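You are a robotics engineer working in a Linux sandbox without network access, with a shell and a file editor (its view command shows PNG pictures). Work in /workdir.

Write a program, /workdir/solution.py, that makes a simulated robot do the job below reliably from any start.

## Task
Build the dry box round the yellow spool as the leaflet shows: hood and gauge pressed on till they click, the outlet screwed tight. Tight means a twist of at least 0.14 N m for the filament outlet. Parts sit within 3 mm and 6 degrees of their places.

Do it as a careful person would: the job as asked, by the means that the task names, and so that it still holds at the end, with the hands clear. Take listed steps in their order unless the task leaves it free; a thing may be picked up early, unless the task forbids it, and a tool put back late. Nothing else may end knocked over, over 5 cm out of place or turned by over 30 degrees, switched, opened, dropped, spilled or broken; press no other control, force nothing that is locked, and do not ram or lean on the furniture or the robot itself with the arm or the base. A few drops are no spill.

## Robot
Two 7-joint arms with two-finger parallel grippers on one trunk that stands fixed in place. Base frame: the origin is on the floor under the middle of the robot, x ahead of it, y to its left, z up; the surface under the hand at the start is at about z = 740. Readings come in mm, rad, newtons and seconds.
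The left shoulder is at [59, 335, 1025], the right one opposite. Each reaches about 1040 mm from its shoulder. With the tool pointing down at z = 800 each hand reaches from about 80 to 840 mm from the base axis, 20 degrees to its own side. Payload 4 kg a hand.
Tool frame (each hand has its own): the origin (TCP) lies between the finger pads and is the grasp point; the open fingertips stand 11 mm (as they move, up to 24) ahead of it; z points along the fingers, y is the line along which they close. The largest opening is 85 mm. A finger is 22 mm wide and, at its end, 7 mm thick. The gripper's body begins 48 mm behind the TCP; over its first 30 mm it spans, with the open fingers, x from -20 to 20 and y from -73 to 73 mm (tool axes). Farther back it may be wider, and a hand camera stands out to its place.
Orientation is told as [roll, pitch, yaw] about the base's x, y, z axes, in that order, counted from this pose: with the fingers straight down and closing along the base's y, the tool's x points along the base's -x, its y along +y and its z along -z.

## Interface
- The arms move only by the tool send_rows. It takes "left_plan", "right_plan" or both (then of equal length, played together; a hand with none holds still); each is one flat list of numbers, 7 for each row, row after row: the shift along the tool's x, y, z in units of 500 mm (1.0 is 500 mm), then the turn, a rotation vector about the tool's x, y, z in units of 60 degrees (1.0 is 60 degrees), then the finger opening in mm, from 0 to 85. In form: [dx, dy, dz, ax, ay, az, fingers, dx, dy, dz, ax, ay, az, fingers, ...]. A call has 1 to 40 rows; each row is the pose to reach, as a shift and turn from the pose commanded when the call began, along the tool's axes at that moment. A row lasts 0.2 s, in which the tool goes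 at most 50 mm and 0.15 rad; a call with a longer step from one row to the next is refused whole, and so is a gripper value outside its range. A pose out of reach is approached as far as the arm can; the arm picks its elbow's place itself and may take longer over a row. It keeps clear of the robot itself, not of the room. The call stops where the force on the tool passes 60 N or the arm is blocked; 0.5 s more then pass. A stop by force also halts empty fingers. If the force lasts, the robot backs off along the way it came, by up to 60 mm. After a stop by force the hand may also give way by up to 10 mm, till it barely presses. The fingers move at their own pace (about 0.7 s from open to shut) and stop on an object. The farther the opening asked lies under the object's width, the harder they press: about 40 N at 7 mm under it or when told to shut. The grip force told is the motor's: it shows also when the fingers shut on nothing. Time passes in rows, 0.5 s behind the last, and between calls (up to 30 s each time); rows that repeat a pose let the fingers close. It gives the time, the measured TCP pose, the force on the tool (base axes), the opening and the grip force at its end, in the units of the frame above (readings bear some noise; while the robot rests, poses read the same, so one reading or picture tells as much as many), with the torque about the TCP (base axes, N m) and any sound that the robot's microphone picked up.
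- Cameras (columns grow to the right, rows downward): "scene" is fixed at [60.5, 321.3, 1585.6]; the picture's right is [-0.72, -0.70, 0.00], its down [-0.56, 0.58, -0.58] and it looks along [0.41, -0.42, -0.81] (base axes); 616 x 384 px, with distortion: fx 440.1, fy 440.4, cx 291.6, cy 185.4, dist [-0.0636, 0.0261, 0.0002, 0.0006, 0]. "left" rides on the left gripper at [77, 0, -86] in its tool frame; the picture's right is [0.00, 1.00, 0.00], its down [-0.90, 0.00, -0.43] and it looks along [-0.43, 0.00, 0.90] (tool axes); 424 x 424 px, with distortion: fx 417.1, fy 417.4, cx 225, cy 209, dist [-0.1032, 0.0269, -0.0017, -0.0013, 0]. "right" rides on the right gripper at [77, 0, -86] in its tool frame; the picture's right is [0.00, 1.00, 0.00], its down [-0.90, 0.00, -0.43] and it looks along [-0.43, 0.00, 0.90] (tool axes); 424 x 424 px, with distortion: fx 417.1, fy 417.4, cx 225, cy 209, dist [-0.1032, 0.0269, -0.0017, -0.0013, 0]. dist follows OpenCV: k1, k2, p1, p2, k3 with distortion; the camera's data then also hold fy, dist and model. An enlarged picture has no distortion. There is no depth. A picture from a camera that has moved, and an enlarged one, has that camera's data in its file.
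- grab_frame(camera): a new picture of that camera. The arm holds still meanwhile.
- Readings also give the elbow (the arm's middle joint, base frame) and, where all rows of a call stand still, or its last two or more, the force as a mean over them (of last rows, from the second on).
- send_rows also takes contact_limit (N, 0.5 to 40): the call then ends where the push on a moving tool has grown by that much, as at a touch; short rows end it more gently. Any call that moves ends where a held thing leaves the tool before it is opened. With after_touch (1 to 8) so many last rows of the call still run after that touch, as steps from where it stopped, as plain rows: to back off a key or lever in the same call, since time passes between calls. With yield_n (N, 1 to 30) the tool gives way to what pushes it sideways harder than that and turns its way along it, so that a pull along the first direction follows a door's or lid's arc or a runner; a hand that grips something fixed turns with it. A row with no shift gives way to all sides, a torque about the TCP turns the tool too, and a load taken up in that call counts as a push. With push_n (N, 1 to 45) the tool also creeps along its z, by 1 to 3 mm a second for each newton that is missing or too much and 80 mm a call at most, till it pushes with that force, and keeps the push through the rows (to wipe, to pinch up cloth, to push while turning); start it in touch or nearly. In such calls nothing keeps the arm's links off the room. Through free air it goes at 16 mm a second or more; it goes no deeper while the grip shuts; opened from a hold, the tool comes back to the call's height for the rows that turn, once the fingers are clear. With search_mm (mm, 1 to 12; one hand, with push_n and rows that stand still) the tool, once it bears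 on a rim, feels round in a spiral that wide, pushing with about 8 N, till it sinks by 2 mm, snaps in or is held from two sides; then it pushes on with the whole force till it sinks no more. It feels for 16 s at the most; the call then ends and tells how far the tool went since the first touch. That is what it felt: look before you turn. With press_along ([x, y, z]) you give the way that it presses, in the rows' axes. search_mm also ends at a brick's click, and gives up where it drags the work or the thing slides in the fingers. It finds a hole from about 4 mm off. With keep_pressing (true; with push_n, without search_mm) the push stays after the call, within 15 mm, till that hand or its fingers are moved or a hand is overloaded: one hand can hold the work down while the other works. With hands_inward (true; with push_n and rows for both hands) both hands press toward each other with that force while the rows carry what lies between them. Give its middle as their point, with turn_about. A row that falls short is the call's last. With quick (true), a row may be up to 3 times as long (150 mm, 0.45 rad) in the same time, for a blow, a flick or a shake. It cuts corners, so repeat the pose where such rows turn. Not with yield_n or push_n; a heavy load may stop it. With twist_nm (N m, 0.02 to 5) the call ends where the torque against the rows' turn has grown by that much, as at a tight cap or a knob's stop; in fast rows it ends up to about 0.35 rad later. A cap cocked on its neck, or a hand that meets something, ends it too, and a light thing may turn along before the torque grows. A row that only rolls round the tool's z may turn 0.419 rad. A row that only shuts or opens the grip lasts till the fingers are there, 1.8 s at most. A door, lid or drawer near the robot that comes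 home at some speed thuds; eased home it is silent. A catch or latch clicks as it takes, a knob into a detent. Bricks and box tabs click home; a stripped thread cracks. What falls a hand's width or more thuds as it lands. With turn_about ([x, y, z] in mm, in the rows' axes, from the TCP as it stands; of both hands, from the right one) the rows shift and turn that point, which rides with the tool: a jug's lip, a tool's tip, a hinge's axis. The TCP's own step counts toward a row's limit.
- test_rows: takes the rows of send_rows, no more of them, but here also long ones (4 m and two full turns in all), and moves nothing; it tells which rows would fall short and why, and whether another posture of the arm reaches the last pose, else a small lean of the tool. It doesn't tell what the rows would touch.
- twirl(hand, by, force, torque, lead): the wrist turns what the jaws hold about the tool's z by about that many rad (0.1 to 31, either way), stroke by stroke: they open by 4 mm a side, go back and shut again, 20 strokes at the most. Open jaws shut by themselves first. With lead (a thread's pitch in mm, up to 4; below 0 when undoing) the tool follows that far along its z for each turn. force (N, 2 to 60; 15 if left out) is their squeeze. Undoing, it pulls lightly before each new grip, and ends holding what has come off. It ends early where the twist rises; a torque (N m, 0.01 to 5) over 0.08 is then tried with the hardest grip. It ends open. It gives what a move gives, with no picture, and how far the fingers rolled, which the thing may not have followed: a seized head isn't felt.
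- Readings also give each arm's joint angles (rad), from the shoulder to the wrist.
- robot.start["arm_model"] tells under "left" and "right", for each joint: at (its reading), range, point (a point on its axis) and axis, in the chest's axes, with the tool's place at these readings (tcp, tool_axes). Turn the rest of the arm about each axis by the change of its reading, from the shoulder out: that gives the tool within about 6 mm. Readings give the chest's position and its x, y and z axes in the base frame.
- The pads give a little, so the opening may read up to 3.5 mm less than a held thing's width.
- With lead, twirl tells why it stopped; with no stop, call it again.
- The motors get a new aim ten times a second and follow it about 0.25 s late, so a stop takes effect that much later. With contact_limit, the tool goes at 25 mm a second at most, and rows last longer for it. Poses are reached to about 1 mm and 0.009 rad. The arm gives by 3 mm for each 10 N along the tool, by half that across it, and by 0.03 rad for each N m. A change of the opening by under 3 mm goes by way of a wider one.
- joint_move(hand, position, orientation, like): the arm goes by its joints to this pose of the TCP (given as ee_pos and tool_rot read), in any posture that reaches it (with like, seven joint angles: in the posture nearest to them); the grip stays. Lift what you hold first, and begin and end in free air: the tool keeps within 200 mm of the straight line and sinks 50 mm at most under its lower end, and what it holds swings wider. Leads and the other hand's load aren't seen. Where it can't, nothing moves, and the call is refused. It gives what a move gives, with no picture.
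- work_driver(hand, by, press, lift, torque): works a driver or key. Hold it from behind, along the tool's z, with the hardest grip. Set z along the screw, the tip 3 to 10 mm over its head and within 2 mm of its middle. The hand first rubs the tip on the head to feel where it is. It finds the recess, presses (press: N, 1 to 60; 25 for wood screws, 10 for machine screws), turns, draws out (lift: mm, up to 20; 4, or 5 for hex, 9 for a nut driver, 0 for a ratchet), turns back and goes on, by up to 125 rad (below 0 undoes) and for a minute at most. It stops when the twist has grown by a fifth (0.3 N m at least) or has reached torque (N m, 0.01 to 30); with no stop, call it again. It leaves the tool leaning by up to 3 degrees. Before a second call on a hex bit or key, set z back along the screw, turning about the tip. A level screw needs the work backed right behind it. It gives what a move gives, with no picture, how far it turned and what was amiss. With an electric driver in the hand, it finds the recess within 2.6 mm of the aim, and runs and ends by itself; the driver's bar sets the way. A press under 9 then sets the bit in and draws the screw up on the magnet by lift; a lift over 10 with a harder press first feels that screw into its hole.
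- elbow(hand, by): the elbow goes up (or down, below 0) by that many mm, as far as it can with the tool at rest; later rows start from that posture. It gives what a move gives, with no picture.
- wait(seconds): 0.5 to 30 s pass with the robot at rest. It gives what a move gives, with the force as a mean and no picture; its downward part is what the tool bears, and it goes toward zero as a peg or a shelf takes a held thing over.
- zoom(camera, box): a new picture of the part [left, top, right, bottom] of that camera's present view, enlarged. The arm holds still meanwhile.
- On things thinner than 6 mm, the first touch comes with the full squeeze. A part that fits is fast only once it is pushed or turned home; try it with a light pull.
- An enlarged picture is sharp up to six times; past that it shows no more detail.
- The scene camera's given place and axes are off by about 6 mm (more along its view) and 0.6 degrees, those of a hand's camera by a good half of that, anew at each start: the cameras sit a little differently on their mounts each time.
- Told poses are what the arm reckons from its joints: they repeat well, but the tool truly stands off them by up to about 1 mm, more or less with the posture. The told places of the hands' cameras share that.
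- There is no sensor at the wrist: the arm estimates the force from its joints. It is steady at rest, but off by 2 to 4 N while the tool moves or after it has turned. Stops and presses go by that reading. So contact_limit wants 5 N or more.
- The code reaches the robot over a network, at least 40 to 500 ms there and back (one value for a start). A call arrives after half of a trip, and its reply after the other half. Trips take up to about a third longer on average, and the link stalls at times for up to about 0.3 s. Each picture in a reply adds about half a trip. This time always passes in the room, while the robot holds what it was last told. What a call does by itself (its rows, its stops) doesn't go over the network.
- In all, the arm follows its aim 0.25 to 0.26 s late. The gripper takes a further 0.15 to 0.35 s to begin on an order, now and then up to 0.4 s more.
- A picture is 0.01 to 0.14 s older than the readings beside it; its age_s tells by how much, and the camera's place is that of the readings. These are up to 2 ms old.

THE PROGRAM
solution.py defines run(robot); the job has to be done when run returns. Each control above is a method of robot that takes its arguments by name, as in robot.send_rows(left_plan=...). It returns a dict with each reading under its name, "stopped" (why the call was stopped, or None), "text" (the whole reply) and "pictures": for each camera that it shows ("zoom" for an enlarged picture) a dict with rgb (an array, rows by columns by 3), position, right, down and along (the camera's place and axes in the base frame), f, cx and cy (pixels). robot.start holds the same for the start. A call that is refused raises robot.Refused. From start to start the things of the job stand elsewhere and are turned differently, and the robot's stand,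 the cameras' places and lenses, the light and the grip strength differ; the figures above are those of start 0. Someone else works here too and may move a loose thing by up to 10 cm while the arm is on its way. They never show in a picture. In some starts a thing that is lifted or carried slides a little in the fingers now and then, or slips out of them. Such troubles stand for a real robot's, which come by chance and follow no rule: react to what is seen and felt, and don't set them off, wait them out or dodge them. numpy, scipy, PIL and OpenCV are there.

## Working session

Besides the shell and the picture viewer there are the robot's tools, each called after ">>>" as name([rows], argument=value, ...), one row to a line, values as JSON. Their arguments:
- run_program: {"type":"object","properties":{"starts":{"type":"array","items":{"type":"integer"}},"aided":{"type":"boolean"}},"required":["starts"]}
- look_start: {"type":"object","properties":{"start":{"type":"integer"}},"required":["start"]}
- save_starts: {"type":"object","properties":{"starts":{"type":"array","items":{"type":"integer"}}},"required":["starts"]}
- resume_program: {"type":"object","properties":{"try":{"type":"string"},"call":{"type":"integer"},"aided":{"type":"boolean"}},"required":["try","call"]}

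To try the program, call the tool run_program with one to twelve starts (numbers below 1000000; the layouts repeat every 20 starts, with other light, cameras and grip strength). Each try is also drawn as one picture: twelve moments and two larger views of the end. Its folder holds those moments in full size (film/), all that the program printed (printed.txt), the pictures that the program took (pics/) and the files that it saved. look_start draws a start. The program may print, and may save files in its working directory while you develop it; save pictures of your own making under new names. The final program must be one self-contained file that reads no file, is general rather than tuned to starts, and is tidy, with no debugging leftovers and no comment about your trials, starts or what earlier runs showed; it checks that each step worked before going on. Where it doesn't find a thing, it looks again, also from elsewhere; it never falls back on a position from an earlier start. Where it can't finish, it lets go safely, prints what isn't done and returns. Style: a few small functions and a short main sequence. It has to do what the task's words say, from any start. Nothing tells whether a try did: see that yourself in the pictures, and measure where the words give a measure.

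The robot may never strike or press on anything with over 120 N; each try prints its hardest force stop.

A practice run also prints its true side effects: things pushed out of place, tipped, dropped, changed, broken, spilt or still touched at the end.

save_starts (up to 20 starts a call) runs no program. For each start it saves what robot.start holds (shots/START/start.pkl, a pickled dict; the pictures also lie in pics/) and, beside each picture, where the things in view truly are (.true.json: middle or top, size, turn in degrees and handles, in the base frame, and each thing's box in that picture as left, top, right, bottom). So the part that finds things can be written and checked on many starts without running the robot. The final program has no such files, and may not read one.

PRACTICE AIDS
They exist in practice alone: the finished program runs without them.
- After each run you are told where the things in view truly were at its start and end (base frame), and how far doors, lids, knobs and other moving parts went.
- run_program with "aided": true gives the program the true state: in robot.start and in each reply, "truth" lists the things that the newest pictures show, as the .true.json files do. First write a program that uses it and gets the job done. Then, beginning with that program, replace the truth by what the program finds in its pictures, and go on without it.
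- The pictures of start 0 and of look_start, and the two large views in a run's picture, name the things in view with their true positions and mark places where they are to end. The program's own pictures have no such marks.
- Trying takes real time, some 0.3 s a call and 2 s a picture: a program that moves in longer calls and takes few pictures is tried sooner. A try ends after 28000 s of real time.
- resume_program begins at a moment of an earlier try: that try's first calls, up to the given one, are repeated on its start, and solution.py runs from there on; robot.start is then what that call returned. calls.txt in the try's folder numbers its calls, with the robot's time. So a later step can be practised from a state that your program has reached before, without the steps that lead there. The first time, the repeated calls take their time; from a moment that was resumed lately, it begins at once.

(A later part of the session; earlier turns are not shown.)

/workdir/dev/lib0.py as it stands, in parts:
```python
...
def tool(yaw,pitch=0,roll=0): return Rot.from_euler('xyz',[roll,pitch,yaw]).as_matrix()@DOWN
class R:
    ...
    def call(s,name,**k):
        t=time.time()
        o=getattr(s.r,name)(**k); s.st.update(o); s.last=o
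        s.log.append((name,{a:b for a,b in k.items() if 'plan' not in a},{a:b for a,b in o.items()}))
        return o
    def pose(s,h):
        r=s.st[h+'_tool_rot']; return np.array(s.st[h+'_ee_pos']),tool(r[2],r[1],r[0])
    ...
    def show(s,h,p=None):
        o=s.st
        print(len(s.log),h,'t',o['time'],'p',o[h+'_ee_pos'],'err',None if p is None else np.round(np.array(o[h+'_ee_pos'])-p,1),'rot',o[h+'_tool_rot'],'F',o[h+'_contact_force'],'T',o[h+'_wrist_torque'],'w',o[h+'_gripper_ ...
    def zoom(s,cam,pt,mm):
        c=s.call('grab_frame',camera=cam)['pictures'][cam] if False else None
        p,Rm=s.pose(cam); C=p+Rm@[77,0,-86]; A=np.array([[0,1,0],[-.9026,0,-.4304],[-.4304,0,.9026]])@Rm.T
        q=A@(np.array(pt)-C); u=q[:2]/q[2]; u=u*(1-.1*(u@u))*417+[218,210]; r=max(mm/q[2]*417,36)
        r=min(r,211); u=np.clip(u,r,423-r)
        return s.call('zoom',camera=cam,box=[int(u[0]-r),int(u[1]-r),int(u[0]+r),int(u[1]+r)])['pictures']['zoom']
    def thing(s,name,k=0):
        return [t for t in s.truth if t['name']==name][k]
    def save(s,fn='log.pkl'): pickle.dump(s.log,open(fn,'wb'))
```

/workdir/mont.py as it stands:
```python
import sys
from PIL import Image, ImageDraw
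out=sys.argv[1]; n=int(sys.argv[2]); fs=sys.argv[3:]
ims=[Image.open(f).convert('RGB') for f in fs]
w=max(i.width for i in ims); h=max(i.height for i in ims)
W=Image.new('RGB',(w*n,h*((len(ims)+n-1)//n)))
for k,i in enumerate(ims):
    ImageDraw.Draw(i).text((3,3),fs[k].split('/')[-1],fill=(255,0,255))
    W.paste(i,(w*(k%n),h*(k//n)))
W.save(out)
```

```bash
cd /workdir; python3 -c "
import pickle,numpy as np
for s in range(20):
    d=pickle.load(open(f'shots/{s}/start.pkl','rb'))
    print(s,d['left_joint angles'],d['left_elbow'],d['right_joint angles'],d['right_elbow'], d['left_tool_rot'])
for s in range(0,20,3):
    d=pickle.load(open(f'shots/{s}/start.pkl','rb'))
    for c in ('left','right'): print({k:v for k,v in d['pictures'][c].items() if k in('f','cx','cy','fy','dist')})
L=pickle.load(open('runs/003_start4/log.pkl','rb'))
for i,(n,k,o) in enumerate(L):
    if 'left_joint angles' in o: print(i+1,o['left_ee_pos'],o['left_tool_rot'][2],o['left_joint angles'],o['left_elbow'])
print(L[0][2].keys())
"; python3 mont.py /tmp/m.png 4 runs/003_start4/pics/00[34]*.png runs/003_start4/pics/*zoom*.png
```

```text
0 [-0.11, 0.48, -0.63, 1.44, 0.284, 1.316, 2.602] [248.9, 357.1, 1400.2] [-0.653, 0.682, -1.189, 1.417, 0.632, 1.456, 2.618] [262.0, -495.8, 1354.9] [0.0, 0.0, 0.0]
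1 [-0.614, 0.504, -1.185, 1.532, 0.469, 1.419, 2.541] [216.9, 452.1, 1395.9] [0.019, 0.569, -0.653, 1.292, 0.339, 1.391, 2.487] [284.1, -332.0, 1380.9] [-0.002, -0.002, 0.004]
2 [-0.241, 0.333, -0.586, 1.435, 0.183, 1.429, 2.793] [189.0, 368.1, 1424.0] [0.007, 0.557, -0.606, 1.388, 0.319, 1.295, 2.517] [280.0, -335.0, 1384.1] [0.0, 0.0, 0.003]
3 [-0.318, 0.433, -0.813, 1.435, 0.309, 1.41, 2.641] [221.0, 391.0, 1408.9] [-0.131, 0.574, -0.789, 1.41, 0.408, 1.323, 2.464] [282.0, -366.0, 1380.1] [-0.004, 0.005, 0.003]
4 [2.44, -0.794, 1.44, 1.522, 0.794, 1.696, 2.217] [293.0, 512.9, 1323.9] [0.089, 0.4, -0.623, 1.464, 0.236, 1.353, 2.416] [220.0, -322.1, 1414.0] [-0.001, 0.0, -0.002]
5 [-0.229, 0.304, -0.538, 1.41, 0.155, 1.466, 2.838] [177.9, 364.1, 1427.0] [-0.141, 0.532, -0.789, 1.344, 0.374, 1.415, 2.508] [267.0, -367.0, 1390.0] [0.0, -0.004, -0.002]
6 [0.154, 0.567, 0.838, 1.328, -0.415, 1.422, -2.477] [288.0, 301.9, 1377.0] [0.319, 0.391, -0.354, 1.37, 0.134, 1.403, 2.473] [212.0, -286.0, 1414.9] [0.0, -0.002, -0.002]
7 [0.426, 0.489, 0.976, 1.504, -0.408, 1.365, -2.562] [248.1, 253.9, 1394.0] [0.51, 0.513, -0.22, 1.389, 0.113, 1.25, 2.403] [241.8, -235.0, 1392.1] [0.0, 0.0, 0.0]
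8 [-0.284, 0.485, -0.787, 1.548, 0.353, 1.258, 2.587] [241.9, 391.0, 1399.0] [-0.094, 0.597, -0.775, 1.4, 0.419, 1.312, 2.442] [291.0, -358.8, 1375.0] [0.0, 0.002, 0.0]
9 [-0.557, 0.471, -1.047, 1.597, 0.419, 1.319, 2.595] [213.1, 436.1, 1401.9] [-0.445, 0.576, -1.161, 1.422, 0.524, 1.478, 2.438] [259.1, -434.0, 1381.0] [0.0, 0.0, -0.002]
10 [-0.859, 0.565, -1.52, 1.506, 0.565, 1.597, 2.505] [195.0, 503.9, 1384.2] [0.351, 0.457, -0.377, 1.41, 0.169, 1.304, 2.403] [234.0, -271.8, 1402.9] [0.0, -0.001, 0.002]
11 [-0.318, 0.236, -0.496, 1.525, 0.112, 1.408, 2.955] [148.0, 364.9, 1434.9] [0.723, 0.339, -0.065, 1.527, 0.021, 1.276, 2.353] [168.1, -242.1, 1422.0] [-0.002, -0.002, 0.002]
12 [-0.016, 0.346, -0.674, 1.48, 0.215, 1.391, 2.473] [199.0, 339.0, 1422.0] [-0.154, 0.309, -0.784, 1.47, 0.218, 1.452, 2.506] [181.2, -355.9, 1426.9] [-0.002, 0.0, 0.002]
13 [-0.468, 0.641, -1.243, 1.473, 0.606, 1.457, 2.361] [275.1, 450.0, 1366.0] [-0.414, 0.529, -1.077, 1.4, 0.463, 1.48, 2.496] [247.1, -421.1, 1390.9] [0.0, 0.0, 0.001]
14 [0.576, 0.405, 1.148, 1.468, -0.367, 1.506, -2.576] [208.9, 245.0, 1408.9] [0.616, 0.288, -0.152, 1.538, 0.044, 1.319, 2.368] [159.8, -266.1, 1428.9] [0.002, 0.0, 0.002]
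15 [2.185, -0.84, 1.4, 1.62, 0.829, 1.663, 2.375] [247.1, 575.9, 1310.1] [0.483, 0.405, -0.169, 1.258, 0.066, 1.482, 2.496] [208.1, -258.1, 1412.1] [0.0, -0.002, 0.002]
16 [-0.726, 0.48, -1.236, 1.585, 0.459, 1.405, 2.59] [195.1, 463.0, 1400.9] [-0.236, 0.515, -0.864, 1.375, 0.389, 1.426, 2.522] [256.0, -385.1, 1393.1] [0.0, -0.002, 0.002]
17 [-0.197, 0.466, -0.651, 1.567, 0.297, 1.208, 2.632] [241.0, 373.0, 1402.0] [-0.33, 0.501, -0.946, 1.398, 0.403, 1.443, 2.536] [245.0, -402.0, 1395.9] [0.0, 0.0, 0.002]
18 [-0.23, 0.407, -0.681, 1.429, 0.257, 1.395, 2.683] [216.9, 374.1, 1413.0] [0.002, 0.375, -0.714, 1.431, 0.248, 1.424, 2.428] [210.0, -337.1, 1418.1] [0.0, 0.0, 0.003]
19 [-0.525, 0.499, -1.047, 1.59, 0.445, 1.311, 2.553] [225.0, 436.2, 1397.0] [-0.401, 0.6, -1.047, 1.566, 0.534, 1.288, 2.421] [272.0, -429.2, 1375.0] [0.0, -0.002, 0.004]
{'f': 417.1, 'cx': 225.0, 'cy': 209.0, 'fy': 417.4, 'dist': array([-0.1032,  0.0269, -0.0017, -0.0013,  0.    ])}
{'f': 417.1, 'cx': 225.0, 'cy': 209.0, 'fy': 417.4, 'dist': array([-0.1032,  0.0269, -0.0017, -0.0013,  0.    ])}
{'f': 417.1, 'cx': 225.0, 'cy': 209.0, 'fy': 417.4, 'dist': array([-0.1032,  0.0269, -0.0017, -0.0013,  0.    ])}
{'f': 417.1, 'cx': 225.0, 'cy': 209.0, 'fy': 417.4, 'dist': array([-0.1032,  0.0269, -0.0017, -0.0013,  0.    ])}
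{'f': 417.1, 'cx': 225.0, 'cy': 209.0, 'fy': 417.4, 'dist': array([-0.1032,  0.0269, -0.0017, -0.0013,  0.    ])}
{'f': 417.1, 'cx': 225.0, 'cy': 209.0, 'fy': 417.4, 'dist': array([-0.1032,  0.0269, -0.0017, -0.0013,  0.    ])}
{'f': 417.1, 'cx': 225.0, 'cy': 209.0, 'fy': 417.4, 'dist': array([-0.1032,  0.0269, -0.0017, -0.0013,  0.    ])}
{'f': 417.1, 'cx': 225.0, 'cy': 209.0, 'fy': 417.4, 'dist': array([-0.1032,  0.0269, -0.0017, -0.0013,  0.    ])}
{'f': 417.1, 'cx': 225.0, 'cy': 209.0, 'fy': 417.4, 'dist': array([-0.1032,  0.0269, -0.0017, -0.0013,  0.    ])}
{'f': 417.1, 'cx': 225.0, 'cy': 209.0, 'fy': 417.4, 'dist': array([-0.1032,  0.0269, -0.0017, -0.0013,  0.    ])}
{'f': 417.1, 'cx': 225.0, 'cy': 209.0, 'fy': 417.4, 'dist': array([-0.1032,  0.0269, -0.0017, -0.0013,  0.    ])}
{'f': 417.1, 'cx': 225.0, 'cy': 209.0, 'fy': 417.4, 'dist': array([-0.1032,  0.0269, -0.0017, -0.0013,  0.    ])}
{'f': 417.1, 'cx': 225.0, 'cy': 209.0, 'fy': 417.4, 'dist': array([-0.1032,  0.0269, -0.0017, -0.0013,  0.    ])}
{'f': 417.1, 'cx': 225.0, 'cy': 209.0, 'fy': 417.4, 'dist': array([-0.1032,  0.0269, -0.0017, -0.0013,  0.    ])}
1 [349.7, 200.4, 1199.8] 0.0 [2.381, -0.501, 1.187, 1.374, 0.499, 1.925, 2.087] [208.8, 459.0, 1397.1]
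2 [350.1, 200.2, 1199.6] -0.002 [2.386, -0.503, 1.192, 1.37, 0.497, 1.927, 2.089] [209.9, 459.0, 1396.0]
5 [349.9, 200.2, 1199.6] -0.002 [2.386, -0.503, 1.192, 1.37, 0.497, 1.927, 2.089] [209.9, 459.0, 1396.0]
6 [527.8, 34.2, 1002.1] 0.003 [3.081, -0.998, 1.614, 1.22, 1.014, 1.669, 1.948] [409.9, 339.1, 1258.0]
7 [531.1, 32.1, 897.7] 0.002 [3.081, -1.189, 1.613, 1.354, 1.183, 1.592, 1.845] [448.1, 341.9, 1188.0]
11 [546.6, 10.3, 992.1] 1.509 [3.081, -0.984, 1.681, 1.232, 0.995, 1.524, 0.459] [406.9, 339.0, 1263.0]
12 [544.4, 24.7, 929.5] 1.625 [3.081, -1.103, 1.676, 1.283, 1.079, 1.543, 0.309] [433.1, 340.0, 1219.9]
16 [559.2, 11.1, 976.8] 0.339 [3.081, -1.025, 1.688, 1.211, 1.011, 1.513, 1.662] [415.8, 338.9, 1249.0]
17 [341.7, 73.1, 999.8] -0.005 [2.929, -0.859, 1.379, 1.789, 0.84, 1.571, 1.499] [369.0, 385.9, 1305.1]
18 [341.4, 73.0, 829.3] 0.005 [3.023, -1.079, 1.681, 2.056, 1.164, 1.262, 1.292] [427.0, 361.1, 1229.2]
20 [342.7, 73.7, 1000.7] -0.002 [2.923, -0.857, 1.379, 1.785, 0.836, 1.571, 1.504] [369.1, 387.9, 1305.1]
21 [365.1, 26.4, 1001.0] 0.003 [3.06, -0.742, 1.655, 1.637, 0.742, 1.457, 1.665] [339.1, 341.1, 1340.0]
22 [365.6, 26.1, 1000.5] 0.003 [3.06, -0.752, 1.642, 1.637, 0.754, 1.464, 1.656] [343.0, 341.2, 1336.0]
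24 [367.2, 24.3, 1000.1] 0.003 [3.067, -0.756, 1.648, 1.63, 0.756, 1.468, 1.656] [344.0, 339.0, 1335.0]
25 [367.5, 22.9, 1001.3] 0.012 [3.067, -0.75, 1.648, 1.632, 0.759, 1.463, 1.646] [341.9, 338.9, 1337.0]
26 [368.4, 22.6, 1000.3] 0.013 [3.06, -0.756, 1.644, 1.635, 0.759, 1.454, 1.649] [344.1, 341.0, 1335.9]
28 [369.1, 21.1, 1001.3] 0.012 [3.06, -0.75, 1.642, 1.637, 0.763, 1.45, 1.646] [342.0, 341.1, 1336.9]
dict_keys(['stopped', 'text', 'time', 'left_ee_pos', 'left_tool_rot', 'left_contact_force', 'left_wrist_torque', 'left_gripper_width', 'left_gripper_force', 'left_joint angles', 'left_elbow', 'right_ee_pos', 'right_tool_rot', 'right_contact_force', 'right_wrist_torque', 'right_gripper_width', 'right_gripper_force', 'right_joint angles', 'right_elbow', "left joints allow a turn about the tool's z of", 'chest position', 'chest axes', 'truth', 'pictures'])
```

View /tmp/m.png

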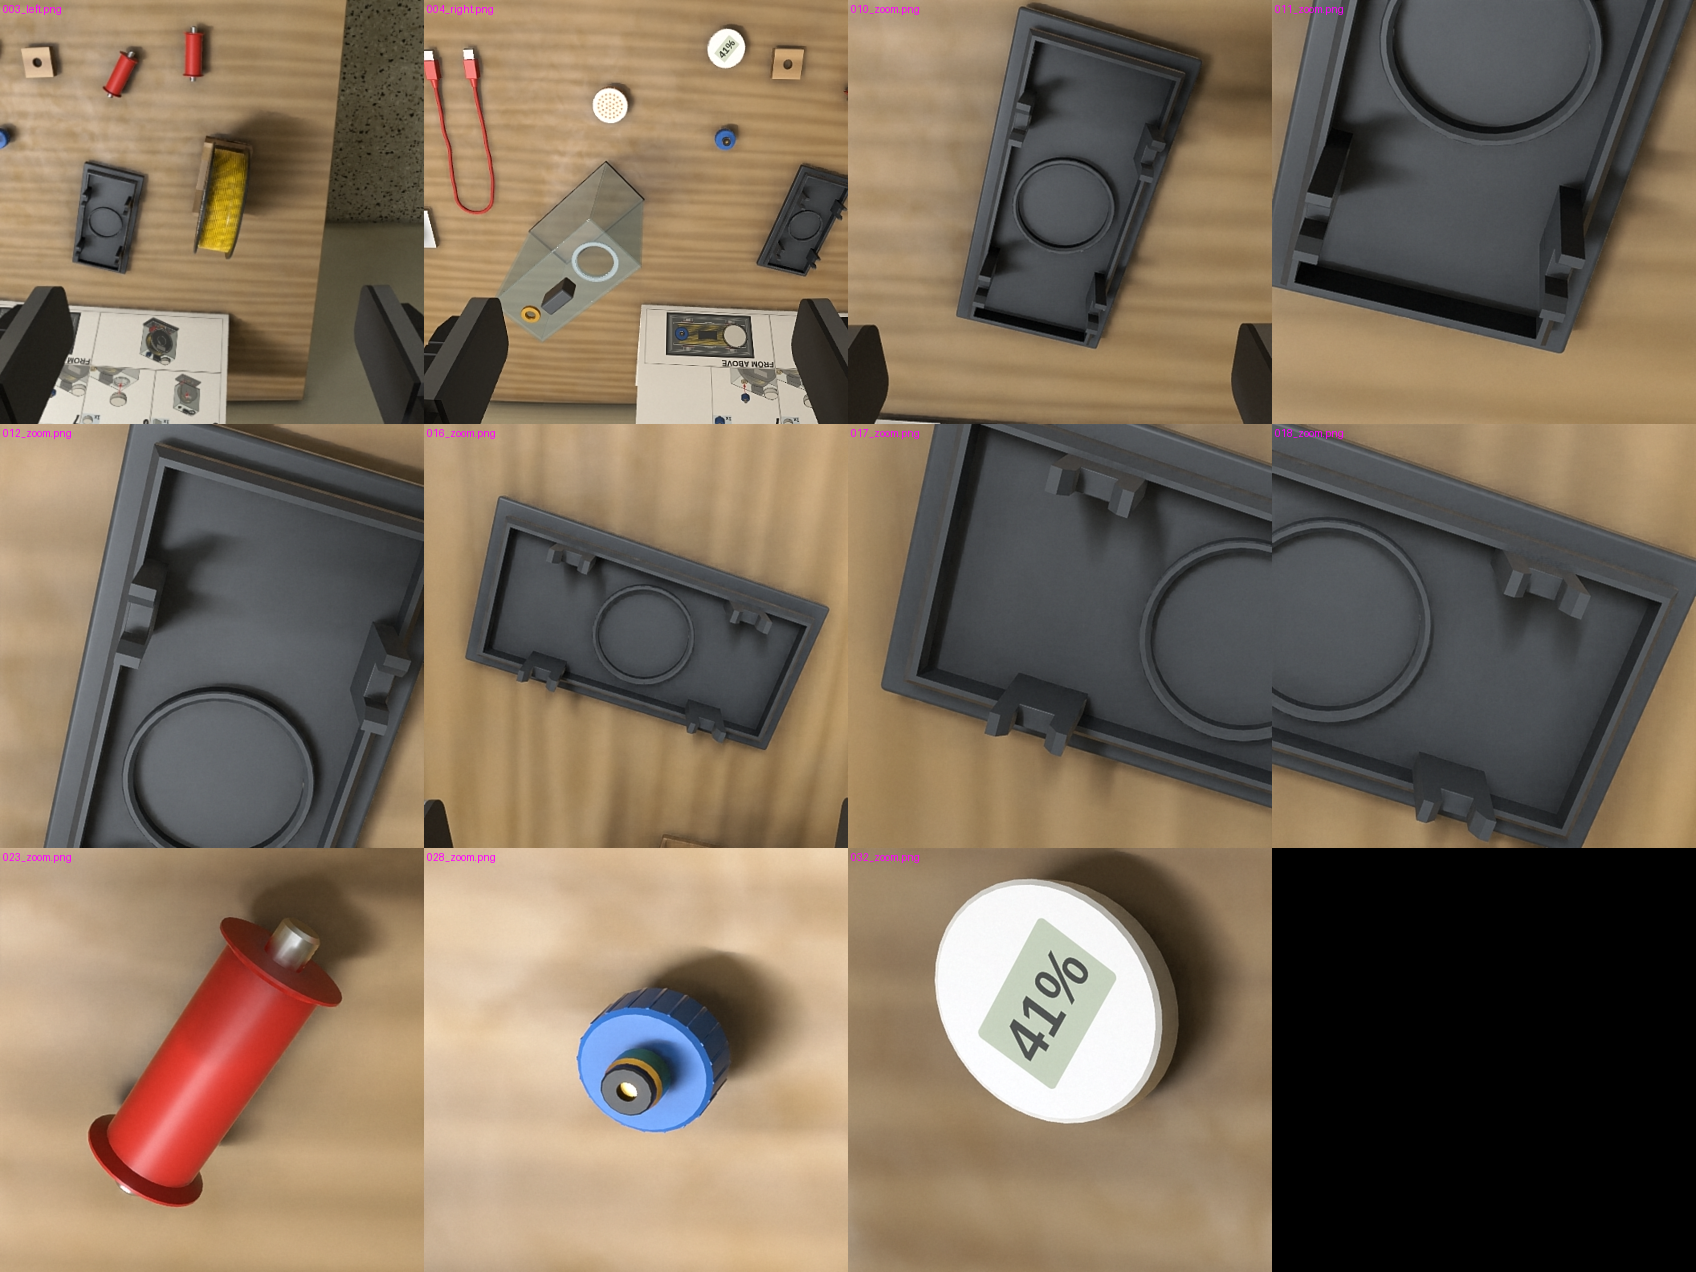

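```bash
cd /workdir; cat >> dev/lib0.py <<'E'
SIDE={'left':1,'right':-1}
def wrap(a): return (a+np.pi)%(2*np.pi)-np.pi
def azim(h,p): return np.arctan2(p[1]-330*SIDE[h],p[0]-60)
def goy(s,h,p,yaw,pitch=0,**k):
    """go, turning the way joint 7 allows"""
    p0,R0=s.pose(h); y0=s.st[h+'_tool_rot'][2]
    psi0=np.pi-SIDE[h]*s.st[h+'_joint angles'][6]
    psi0=psi0+wrap((y0-azim(h,p0))-psi0)
    psi1=(yaw-azim(h,p))%(2*np.pi)
    turn=psi1-psi0+azim(h,p)-azim(h,p0)
    pitch0=s.st[h+'_tool_rot'][1]; roll0=s.st[h+'_tool_rot'][0]
    n=int(np.ceil(max(np.linalg.norm(np.array(p)-p0)/k.pop('step',40),(abs(turn)+abs(pitch-pitch0))/.14,1)))
    if k.get('grip') is not None: s.grip[h]=k['grip']
    k.pop('grip',None)
    P=[(p0+(np.array(p)-p0)*i/n, tool(y0+turn*i/n,pitch0+(pitch-pitch0)*i/n,roll0*(1-i/n))) for i in range(1,n+1)]
    P+=[P[-1]]*k.pop('hold',0)
    for j in range(0,len(P),40):
        p0,R0=s.pose(h)
        rows=[float(x) for q,M in P[j:j+40] for x in [*(R0.T@(q-p0)/500),*(Rot.from_matrix(R0.T@M).as_rotvec()/(np.pi/3)),s.grip[h]]]
        o=s.call('send_rows',**{h+'_plan':rows},**k)
    s.show(h,p); print('     q',o[h+'_joint angles'],o[h+'_elbow']); return o
R.goy=goy
def home(s,h,p,yaw):
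    az=azim(h,p); psi=(yaw-az)%(2*np.pi)
    try:
        o=s.call('joint_move',hand=h,position=[float(x) for x in p],orientation=[0,0,float(wrap(yaw))],like=[float(x) for x in [-SIDE[h]*az,.3,0,1.4,0,1.4,SIDE[h]*(np.pi-psi)]])
        s.show(h,p); print('     q',o[h+'_joint angles'],o[h+'_elbow'])
    except s.r.Refused as e: print('REFUSED',e)
R.home=home
def szoom(s,pt,mm):
    c=s.r.start['pictures']['scene']; q=np.array([c['right'],c['down'],c['along']])@(np.array(pt)-c['position'])
    u=q[:2]/q[2]; u=u*(1+c['dist'][0]*(u@u))*c['f']+[c['cx'],c['cy']]; r=mm/q[2]*c['f']
    box=[max(0,u[0]-r*1.6),max(0,u[1]-r),min(615,u[0]+r*1.6),min(383,u[1]+r)]
    try: s.call('zoom',camera='scene',box=[int(b) for b in box])
    except s.r.Refused as e: print('REFUSED',e)
R.szoom=szoom
E
cat > dev/e2.py <<'E'
def run(robot):
    r=R(robot); r.truth=robot.start['truth']
    r.home('left',[400,250,1080],0.5)
    r.home('right',[400,-250,1080],-0.5)
    r.goy('right',[350,-550,1100],-1.2)
    b=np.array(r.thing('dry box base')['centre']); b[2]=750
    def look(h,c,yaw,z,mm,back=None,pitch=0):
        d=(z+86-c[2])*np.tan(.444-pitch)-77 if back is None else back
        r.goy(h,[c[0]-d*np.cos(yaw),c[1]-d*np.sin(yaw),z],yaw,pitch,hold=1)
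        r.zoom(h,c,mm)
    for yaw,z in [(0,980),(0,880),(1.5,1100),(1.5,980),(3,980),(3,880),(4.5,980),(4.5,1100)]:
        look('left',b,yaw,z,105)
        if z==980:
            r.call('grab_frame',camera='left')
    r.goy('left',[450,50,1000],np.pi/2); r.szoom([450,50,1080],130)
    r.goy('left',[450,50,1000],0.43); r.szoom([450,50,1080],130)
    r.goy('left',[450,50,1000],0.43+np.pi/2); r.szoom([450,50,1080],130)
    for w in (60,44,20,0):
        r.goy('left',[450,50,1000],0.43+np.pi/2,grip=w,hold=4); r.szoom([450,50,1030],80); r.call('grab_frame',camera='left')
    r.goy('left',[450,50,1000],0.43+np.pi/2,grip=85,hold=4)
    c=np.array(r.thing('small filament spool')['centre'])
    for yaw in (0.2,1.4,3):
        look('left',c,yaw,980,90)
    r.goy('left',[300,500,1100],1.2)
    for yaw,z in [(0,980),(0,880),(-1.5,1100),(-1.5,980),(-3,980),(-3,880),(-4.5,980),(-4.5,1100)]:
        r.goy('right',[*r.pose('right')[0][:2],max(1000,r.pose('right')[0][2])],r.st['right_tool_rot'][2])
        look('right',b,yaw,z,105)
        if z==980:
            r.call('grab_frame',camera='right')
    c=np.array(r.thing('dry box hood')['centre']); c[2]=920
    for yaw in (-4.5,-3,-1.5,-.5):
        look('right',c,yaw,1060,105)
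        r.zoom('right',c-[0,0,100],170)
    r.save()
E
cat dev/lib0.py dev/e2.py > solution.py
```

```text
(no output)
```

>>> run_program(starts=[4], aided=true)

```text
start 4: the program ran to its end; ended at 106 s after 89 calls; force stops 0; side effects: none; picture: runs/004_start4/film.png
truly, at the start (base frame, mm): dry box base middle [551.0, 27.0, 760.0], turned 165.0 degrees; spool roller middle [342.0, 73.0, 753.0], turned -122.0 degrees; spool roller middle [320.0, 165.0, 753.0], turned -93.0 degrees; desiccant pod middle [377.0, -250.0, 749.0], turned 117.0 degrees; small filament spool middle [486.0, 197.0, 817.0], turned -11.0 degrees; dry box hood middle [539.0, -293.0, 840.0], turned -48.0 degrees; humidity gauge middle [308.0, -108.0, 749.0], turned 142.0 degrees; filament outlet middle [421.0, -102.0, 754.0], turned -47.0 degrees; spool chock middle [486.0, 197.0, 753.0], turned -11.0 degrees; outlet stand middle [325.0, -30.0, 747.0], turned -90.0 degrees; dry box leaflet middle [808.0, -9.0, 873.0], turned -94.0 degrees; red motor lead middle [449.0, -450.0, 743.0]
truly, at the end (base frame, mm): dry box base middle [551.0, 27.0, 760.0], turned 165.0 degrees; spool roller middle [342.0, 73.0, 753.0], turned -122.0 degrees; spool roller middle [320.0, 165.0, 753.0], turned -93.0 degrees; desiccant pod middle [377.0, -250.0, 749.0], turned 117.0 degrees; small filament spool middle [486.0, 197.0, 817.0], turned -11.0 degrees; dry box hood middle [539.0, -293.0, 840.0], turned -48.0 degrees; humidity gauge middle [308.0, -108.0, 749.0], turned 142.0 degrees; filament outlet middle [421.0, -102.0, 754.0], turned -47.0 degrees; red motor lead middle [449.0, -450.0, 743.0]; red plug middle [325.0, -424.0, 746.0], turned 90.0 degrees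; outlet stand middle [325.0, -30.0, 747.0], turned -90.0 degrees
t 88.2 p [576.0, 30.3, 999.7] err [ 0.5 -0.7 -0.3] rot [-0.002, 0.0, -2.997] F [5.8, -3.3, -0.6] T [0.51, 0.92, 0.08] w 85.2 0.1 q7 -0.394 stop None [] ["right joints allow a turn about the tool's z of: [2.793, -3.665]"]
     q [0.675, 0.843, 0.208, 0.717, -0.157, 1.59, -0.394] [308.8, -137.0, 1304.0]
72 right t 91.2 p [565.7, -44.1, 980.7] err [-0.8  0.6  0.7] rot [0.0, 0.007, 1.78] F [4.6, -1.7, 1.8] T [0.23, 0.75, 0.04] w 85.2 0.1 q7 -1.655 stop None [] ["right joints allow a turn about the tool's z of: [1.571, -5.236]"]
     q [0.766, 0.733, 0.546, 1.059, -0.351, 1.436, -1.655] [269.0, -137.0, 1335.0]
75 right t 92.4 p [566.2, -44.0, 999.9] err [ 0.5  0.1 -0.1] rot [0.004, -0.004, 1.782] F [4.5, -3.6, 0.9] T [0.48, 0.71, 0.14] w 85.2 0.0 q7 -1.656 stop None [] ["right joints allow a turn about the tool's z of: [1.571, -5.236]"]
     q [0.75, 0.724, 0.543, 1.012, -0.354, 1.489, -1.656] [269.9, -143.0, 1337.9]
76 right t 94.0 p [578.0, -100.9, 1100.3] err [-0.5 -0.4  0.3] rot [-0.003, 0.002, 1.779] F [5.4, -0.2, 0.9] T [0.01, 0.83, 0.01] w 85.2 0.1 q7 -1.604 stop None [] ["right joints allow a turn about the tool's z of: [1.571, -5.061]"]
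     q [0.621, 0.672, 0.548, 0.773, -0.335, 1.759, -1.604] [278.9, -181.0, 1351.9]
78 right t 96.3 p [545.3, -322.4, 1059.1] err [-0.1  0.4 -0.9] rot [-0.002, -0.002, 1.782] F [4.8, -1.6, 0.8] T [0.19, 0.72, 0.19] w 85.2 0.1 q7 -1.152 stop None [] ["right joints allow a turn about the tool's z of: [2.443, -4.538]"]
     q [0.386, 0.457, 0.618, 1.29, -0.262, 1.473, -1.152] [238.1, -265.1, 1401.2]
81 right t 99.7 p [569.8, -288.8, 1060.2] err [ 0.6 -0.1  0.2] rot [0.0, -0.004, -2.997] F [5.3, -3.3, 2.2] T [0.44, 0.76, 0.1] w 85.2 0.1 q7 0.157 stop None [] ["right joints allow a turn about the tool's z of: [3.84, -3.142]"]
     q [0.222, 0.494, 0.255, 1.166, -0.119, 1.499, 0.157] [257.0, -291.0, 1394.1]
84 right t 103.1 p [536.3, -262.4, 1060.2] err [-0.5  0.2  0.2] rot [0.007, 0.002, -1.501] F [6.4, -2.1, 0.8] T [0.39, 0.93, -0.03] w 85.2 0.0 q7 1.485 stop None [] ["right joints allow a turn about the tool's z of: [5.411, -1.745]"]
     q [0.103, 0.41, -0.056, 1.293, 0.023, 1.431, 1.485] [226.9, -318.0, 1411.1]
87 right t 105.8 p [512.9, -278.9, 1059.1] err [ 0.7 -0.5 -0.9] rot [-0.002, 0.002, -0.499] F [3.3, -0.9, -0.6] T [0.25, 0.63, 0.09] w 85.2 0.1 q7 2.447 stop None [] ["right joints allow a turn about the tool's z of: [6.283, -0.698]"]
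     q [-0.07, 0.372, -0.269, 1.37, 0.098, 1.415, 2.447] [210.0, -346.2, 1416.9]
```

```bash
cd /workdir; d=$(ls -d runs/* | tail -1); ls $d/pics | grep png | tr '\n' ' '; cat $d/printed.txt | cut -c1-500 | sed -e 's/F \[.*q7/q7/' -e "s/joints allow a turn about the tool's z of//"
```

```text
000_left.png 000_right.png 000_scene.png 007_zoom.png 008_left.png 010_zoom.png 012_zoom.png 015_zoom.png 016_left.png 019_zoom.png 020_left.png 022_zoom.png 024_zoom.png 026_left.png 028_zoom.png 031_zoom.png 033_zoom.png 036_zoom.png 038_zoom.png 039_left.png 041_zoom.png 042_left.png 045_zoom.png 046_left.png 048_zoom.png 049_left.png 053_zoom.png 055_zoom.png 058_zoom.png 063_zoom.png 064_right.png 068_zoom.png 072_zoom.png 075_zoom.png 076_right.png 080_zoom.png 081_right.png 084_zoom.png 088_zoom.png 089_right.png 092_zoom.png 095_zoom.png 096_zoom.png 098_zoom.png 099_zoom.png 102_zoom.png 103_zoom.png 105_zoom.png 106_zoom.png 1 left t 6.5 p [399.7, 250.6, 1079.5] err [-0.3  0.6 -0.5] rot [0.0, -0.002, 0.502] q7 2.414 stop None [] []
     q [0.257, 0.093, 0.031, 1.655, -0.002, 1.395, 2.414] [98.8, 325.0, 1444.1]
2 right t 8.7 p [399.6, -249.9, 1079.7] err [-0.4  0.1 -0.3] rot [-0.004, -0.002, -0.499] q7 2.396 stop None [] []
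     q [0.134, 0.098, -0.108, 1.648, 0.016, 1.398, 2.396] [101.1, -330.0, 1444.1]
3 right t 11.1 p [349.9, -550.9, 1098.6] err [-0.1 -0.9 -1.4] rot [0.0, 0.004, -1.199] q7 2.646 stop None [] ["right : [6.283, -0.349]"]
     q [-0.372, 0.122, 0.33, 1.564, -0.042, 1.466, 2.646] [108.1, -355.0, 1442.1]
4 left t 13.4 p [477.1, 26.5, 980.0] err [-0.6 -0.5  0. ] rot [0.0, 0.002, 0.0] q7 2.405 stop None [] ["left : [1.222, -6.283]"]
     q [0.478, 0.559, -0.255, 1.333, 0.14, 1.269, 2.405] [260.1, 232.9, 1382.1]
7 left t 15.2 p [525.5, 27.0, 880.0] err [0.2 0.  0. ] rot [0.0, 0.003, 0.002] q7 2.447 stop None [] ["left : [1.047, -6.283]"]
     q [0.456, 0.742, -0.216, 1.333, 0.164, 1.086, 2.447] [316.9, 210.1, 1336.0]
9 left t 18.4 p [538.8, -91.2, 1080.5] err [ -3.   11.9 -19.5] rot [-0.007, -0.001, 1.36] q7 1.068 stop None [] ['left hand out of reach, approached as far as the arm can: row 11 (row 11: joint 6 at its end (1 is at the shoulder); short by 24.0 mm and 0.14 rad)', "left : [1.92, -4.014]"]
     q [0.724, 0.991, 0.056, 0.133, -0.047, 2.011, 1.068] [327.1, 100.1, 1254.9]
11 left t 20.3 p [545.7, -46.0, 979.5] err [-0.1  0.1 -0.5] rot [0.007, -0.002, 1.499] q7 1.025 stop None [] ["left : [2.269, -4.363]"]
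     q [0.693, 0.803, 0.099, 0.855, -0.075, 1.492, 1.025] [296.9, 140.0, 1317.0]
14 left t 23.7 p [623.1, 16.6, 979.8] err [-0.5 -0.1 -0.2] rot [0.005, 0.003, 3.002] q7 -0.25 stop None [] ["left : [3.491, -2.967]"]
     q [0.613, 0.901, 0.36, 0.679, -0.284, 1.588, -0.25] [334.1, 144.0, 1284.0]
17 left t 25.5 p [576.4, 23.6, 880.6] err [-0.1  0.2  0.6] rot [-0.003, 0.0, 2.998] q7 -0.204 stop None [] ["left : [3.84, -3.142]"]
     q [0.712, 0.841, 0.377, 1.143, -0.295, 1.21, -0.204] [302.0, 127.9, 1303.1]
19 left t 28.7 p [566.6, 98.6, 979.8] err [ 0.1 -0.1 -0.2] rot [0.002, -0.005, -1.787] q7 -1.449 stop None [] ["left : [5.411, -1.92]"]
     q [0.801, 0.709, 0.763, 1.19, -0.478, 1.412, -1.449] [258.0, 136.1, 1341.0]
22 left t 30.8 p [577.9, 153.9, 1099.7] err [-0.6 -0.6 -0.3] rot [0.0, 0.005, -1.78] q7 -1.433 stop None [] ["left : [4.887, -1.745]"]
     q [0.649, 0.646, 0.768, 0.885, -0.433, 1.742, -1.433] [269.1, 181.0, 1357.9]
24 left t 35.8 p [450.3, 50.2, 1000.9] err [0.3 0.2 0.9] rot [0.0, -0.002, 1.568] q7 0.993 stop None [] ["left : [2.967, -4.887]"]
     q [0.686, 0.442, 0.103, 1.436, -0.045, 1.267, 0.993] [203.1, 220.2, 1405.1]
26 left t 38.4 p [450.2, 49.6, 999.8] err [ 0.2 -0.4 -0.2] rot [-0.002, 0.005, 0.433] q7 2.035 stop None [] ["left : [1.92, -6.109]"]
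     q [0.522, 0.452, -0.148, 1.429, 0.063, 1.265, 2.035] [221.9, 243.0, 1404.1]
28 left t 41.8 p [449.8, 50.6, 1000.2] err [-0.2  0.6  0.2] rot [-0.004, -0.002, 2.005] q7 0.588 stop None [] ["left : [3.491, -4.538]"]
     q [0.749, 0.442, 0.195, 1.443, -0.082, 1.265, 0.588] [196.0, 211.1, 1405.1]
30 left t 43.6 p [450.5, 49.4, 1000.0] err [ 0.5 -0.6  0. ] rot [0.002, 0.003, 1.995] q7 0.606 stop None [] ["left : [3.491, -4.538]"]
     q [0.742, 0.443, 0.19, 1.442, -0.089, 1.264, 0.606] [197.2, 211.1, 1404.0]
33 left t 45.5 p [449.6, 49.9, 1000.1] err [-0.4 -0.1  0.1] rot [0.002, 0.004, 2.004] q7 0.597 stop None [] ["left : [3.491, -4.538]"]
     q [0.744, 0.442, 0.192, 1.445, -0.089, 1.262, 0.597] [196.8, 212.1, 1405.0]
36 left t 47.5 p [450.0, 50.8, 1000.0] err [0.  0.8 0. ] rot [-0.005, -0.002, 2.004] q7 0.59 stop None [] ["left : [3.491, -4.538]"]
     q [0.749, 0.442, 0.195, 1.443, -0.082, 1.264, 0.59] [196.2, 210.9, 1405.0]
39 left t 49.5 p [450.5, 49.7, 999.4] err [ 0.5 -0.3 -0.6] rot [0.005, -0.004, 1.997] q7 0.602 stop None [] ["left : [3.491, -4.538]"]
     q [0.742, 0.449, 0.19, 1.433, -0.087, 1.274, 0.602] [198.9, 210.0, 1403.0]
42 left t 51.5 p [449.7, 49.8, 1000.1] err [-0.3 -0.2  0.1] rot [0.0, 0.002, 2.004] q7 0.607 stop None [] ["left : [3.491, -4.538]"]
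     q [0.766, 0.443, 0.225, 1.443, -0.101, 1.265, 0.607] [194.9, 207.9, 1404.0]
43 left t 54.9 p [445.8, 189.0, 980.6] err [0.4 0.2 0.6] rot [0.002, -0.005, 0.199] q7 2.557 stop None [] ["left : [0.524, -6.283]"]
     q [0.279, 0.309, -0.094, 1.712, 0.037, 1.121, 2.557] [184.0, 300.1, 1426.2]
45 left t 57.7 p [479.1, 156.1, 979.1] err [ 0.1 -0.1 -0.9] rot [0.007, 0.0, 1.398] q7 1.401 stop None [] ["left : [2.793, -5.411]"]
     q [0.468, 0.405, 0.113, 1.569, -0.051, 1.178, 1.401] [211.0, 260.0, 1411.1]
47 left t 61.1 p [526.9, 191.0, 980.3] err [-0.1 -0.2  0.3] rot [-0.002, 0.003, 3.002] q7 0.072 stop None [] ["left : [4.014, -3.84]"]
     q [0.618, 0.497, 0.522, 1.47, -0.253, 1.237, 0.072] [230.0, 217.1, 1392.9]
49 left t 65.3 p [301.1, 500.5, 1099.2] err [ 1.1  0.5 -0.8] rot [-0.002, 0.0, 1.197] q7 2.461 stop None [] ["left : [1.745, -5.585]"]
     q [0.382, -0.108, 0.911, 1.751, 0.086, 1.457, 2.461] [25.0, 352.0, 1443.9]
50 right t 66.1 p [349.9, -550.0, 1098.9] err [ 0.1  0.  -0.1] rot [0.0, 0.005, -1.201] q7 2.644 stop None [] ["right : [5.76, -0.349]"]
     q [-0.372, 0.122, 0.33, 1.562, -0.042, 1.468, 2.644] [108.1, -355.0, 1442.1]
51 right t 70.1 p [478.0, 26.9, 977.8] err [ 0.3 -0.1 -2.2] rot [-0.004, -0.002, -0.002] q7 2.334 stop None [] ["right : [6.109, -1.222]"]
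     q [0.585, 0.639, -0.232, 1.196, 0.145, 1.323, 2.334] [271.1, -197.2, 1364.0]
54 right t 71.3 p [478.1, 26.1, 999.1] err [ 0.1 -0.8 -0.9] rot [-0.002, -0.002, -0.002] q7 2.337 stop None [] ["right : [6.109, -1.047]"]
     q [0.583, 0.625, -0.237, 1.152, 0.143, 1.381, 2.337] [267.1, -200.1, 1367.1]
55 right t 72.9 p [525.7, 27.1, 880.4] err [0.4 0.1 0.4] rot [-0.002, -0.002, -0.002] q7 2.363 stop None [] ["right : [6.109, -1.047]"]
     q [0.539, 0.812, -0.23, 1.194, 0.185, 1.155, 2.363] [323.9, -178.0, 1315.0]
57 right t 74.3 p [525.6, 26.8, 1000.7] err [-0.1 -0.3  0.7] rot [0.003, 0.003, -0.002] q7 2.4 stop None [] ["right : [5.934, -0.698]"]
     q [0.548, 0.724, -0.234, 0.963, 0.15, 1.468, 2.4] [300.0, -189.9, 1340.8]
58 right t 76.7 p [534.9, 110.0, 1063.0] err [ -6.9 -47.1 -37. ] rot [0.003, 0.002, -0.953] q7 1.44 stop None [] ['right hand out of reach, approached as far as the arm can: row 8 (row 8: joint 4, 6 at its end (1 is at the shoulder); short by 15.0 mm and 0.14 rad)', "right : [4.538, -1.571]"]
     q [0.742, 1.028, -0.051, 0.117, 0.047, 1.993, 1.44] [328.8, -90.9, 1242.0]
60 right t 77.9 p [535.0, 109.4, 1064.1] err [ 0.1 -0.6  1.1] rot [0.0, -0.002, -0.949] q7 1.447 stop None [] ["right : [4.363, -1.571]"]
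     q [0.745, 1.063, -0.016, 0.031, 0.017, 2.047, 1.447] [334.0, -84.9, 1228.9]
61 right t 79.6 p [545.5, 100.1, 979.5] err [-0.3 -0.  -0.5] rot [-0.005, 0.0, -1.497] q7 0.932 stop None [] ["right : [4.189, -2.269]"]
     q [0.731, 0.923, 0.037, 0.614, -0.031, 1.607, 0.932] [313.1, -109.9, 1279.1]
64 right t 80.8 p [545.3, 100.1, 999.7] err [-0.2  0.  -0.3] rot [0.003, -0.003, -1.506] q7 0.922 stop None [] ["right : [4.189, -2.269]"]
     q [0.737, 0.922, 0.04, 0.552, -0.026, 1.667, 0.922] [312.0, -109.2, 1279.0]
65 right t 83.8 p [624.7, 38.0, 979.6] err [ 1.1  0.7 -0.4] rot [-0.002, 0.002, -2.996] q7 -0.387 stop None [] ["right : [2.793, -3.491]"]
     q [0.613, 1.038, 0.222, 0.368, -0.194, 1.738, -0.387] [360.1, -125.0, 1237.0]
68 right t 85.0 p [624.5, 38.0, 1000.1] err [-0.2  0.   0.1] rot [0.0, 0.003, -2.995] q7 -0.401 stop None [] ["right : [2.618, -3.491]"]
     q [0.6, 1.072, 0.22, 0.229, -0.199, 1.843, -0.401] [369.0, -126.0, 1225.1]
69 right t 86.8 p [575.5, 31.0, 880.5] err [-1.   0.4  0.5] rot [-0.002, -0.002, -2.997] q7 -0.368 stop None [] ["right : [2.967, -3.84]"]
     q [0.695, 0.902, 0.206, 0.984, -0.171, 1.271, -0.368] [317.9, -123.1, 1284.9]
71 right t 88.2 p [576.0, 30.3, 999.7] err [ 0.5 -0.7 -0.3] rot [-0.002, 0.0, -2.997] q7 -0.394 stop None [] ["right : [2.793, -3.665]"]
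     q [0.675, 0.843, 0.208, 0.717, -0.157, 1.59, -0.394] [308.8, -137.0, 1304.0]
72 right t 91.2 p [565.7, -44.1, 980.7] err [-0.8  0.6  0.7] rot [0.0, 0.007, 1.78] q7 -1.655 stop None [] ["right : [1.571, -5.236]"]
     q [0.766, 0.733, 0.546, 1.059, -0.351, 1.436, -1.655] [269.0, -137.0, 1335.0]
75 right t 92.4 p [566.2, -44.0, 999.9] err [ 0.5  0.1 -0.1] rot [0.004, -0.004, 1.782] q7 -1.656 stop None [] ["right : [1.571, -5.236]"]
     q [0.75, 0.724, 0.543, 1.012, -0.354, 1.489, -1.656] [269.9, -143.0, 1337.9]
76 right t 94.0 p [578.0, -100.9, 1100.3] err [-0.5 -0.4  0.3] rot [-0.003, 0.002, 1.779] q7 -1.604 stop None [] ["right : [1.571, -5.061]"]
     q [0.621, 0.672, 0.548, 0.773, -0.335, 1.759, -1.604] [278.9, -181.0, 1351.9]
78 right t 96.3 p [545.3, -322.4, 1059.1] err [-0.1  0.4 -0.9] rot [-0.002, -0.002, 1.782] q7 -1.152 stop None [] ["right : [2.443, -4.538]"]
     q [0.386, 0.457, 0.618, 1.29, -0.262, 1.473, -1.152] [238.1, -265.1, 1401.2]
81 right t 99.7 p [569.8, -288.8, 1060.2] err [ 0.6 -0.1  0.2] rot [0.0, -0.004, -2.997] q7 0.157 stop None [] ["right : [3.84, -3.142]"]
     q [0.222, 0.494, 0.255, 1.166, -0.119, 1.499, 0.157] [257.0, -291.0, 1394.1]
84 right t 103.1 p [536.3, -262.4, 1060.2] err [-0.5  0.2  0.2] rot [0.007, 0.002, -1.501] q7 1.485 stop None [] ["right : [5.411, -1.745]"]
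     q [0.103, 0.41, -0.056, 1.293, 0.023, 1.431, 1.485] [226.9, -318.0, 1411.1]
87 right t 105.8 p [512.9, -278.9, 1059.1] err [ 0.7 -0.5 -0.9] rot [-0.002, 0.002, -0.499] q7 2.447 stop None [] ["right : [6.283, -0.698]"]
     q [-0.07, 0.372, -0.269, 1.37, 0.098, 1.415, 2.447] [210.0, -346.2, 1416.9]
```

```bash
cd /workdir; p=runs/004_start4/pics; python3 mont.py /tmp/m.png 3 $p/031_zoom.png $p/033_zoom.png $p/036_zoom.png $p/038_zoom.png $p/041_zoom.png $p/048_zoom.png $p/039_left.png $p/042_left.png $p/049_left.png;  python3 mont.py /tmp/m2.png 4 $p/05[358]_zoom.png $p/020_left.png $p/09[5689]_zoom.png $p/10*_zoom.png
```

```text
(no output)
```

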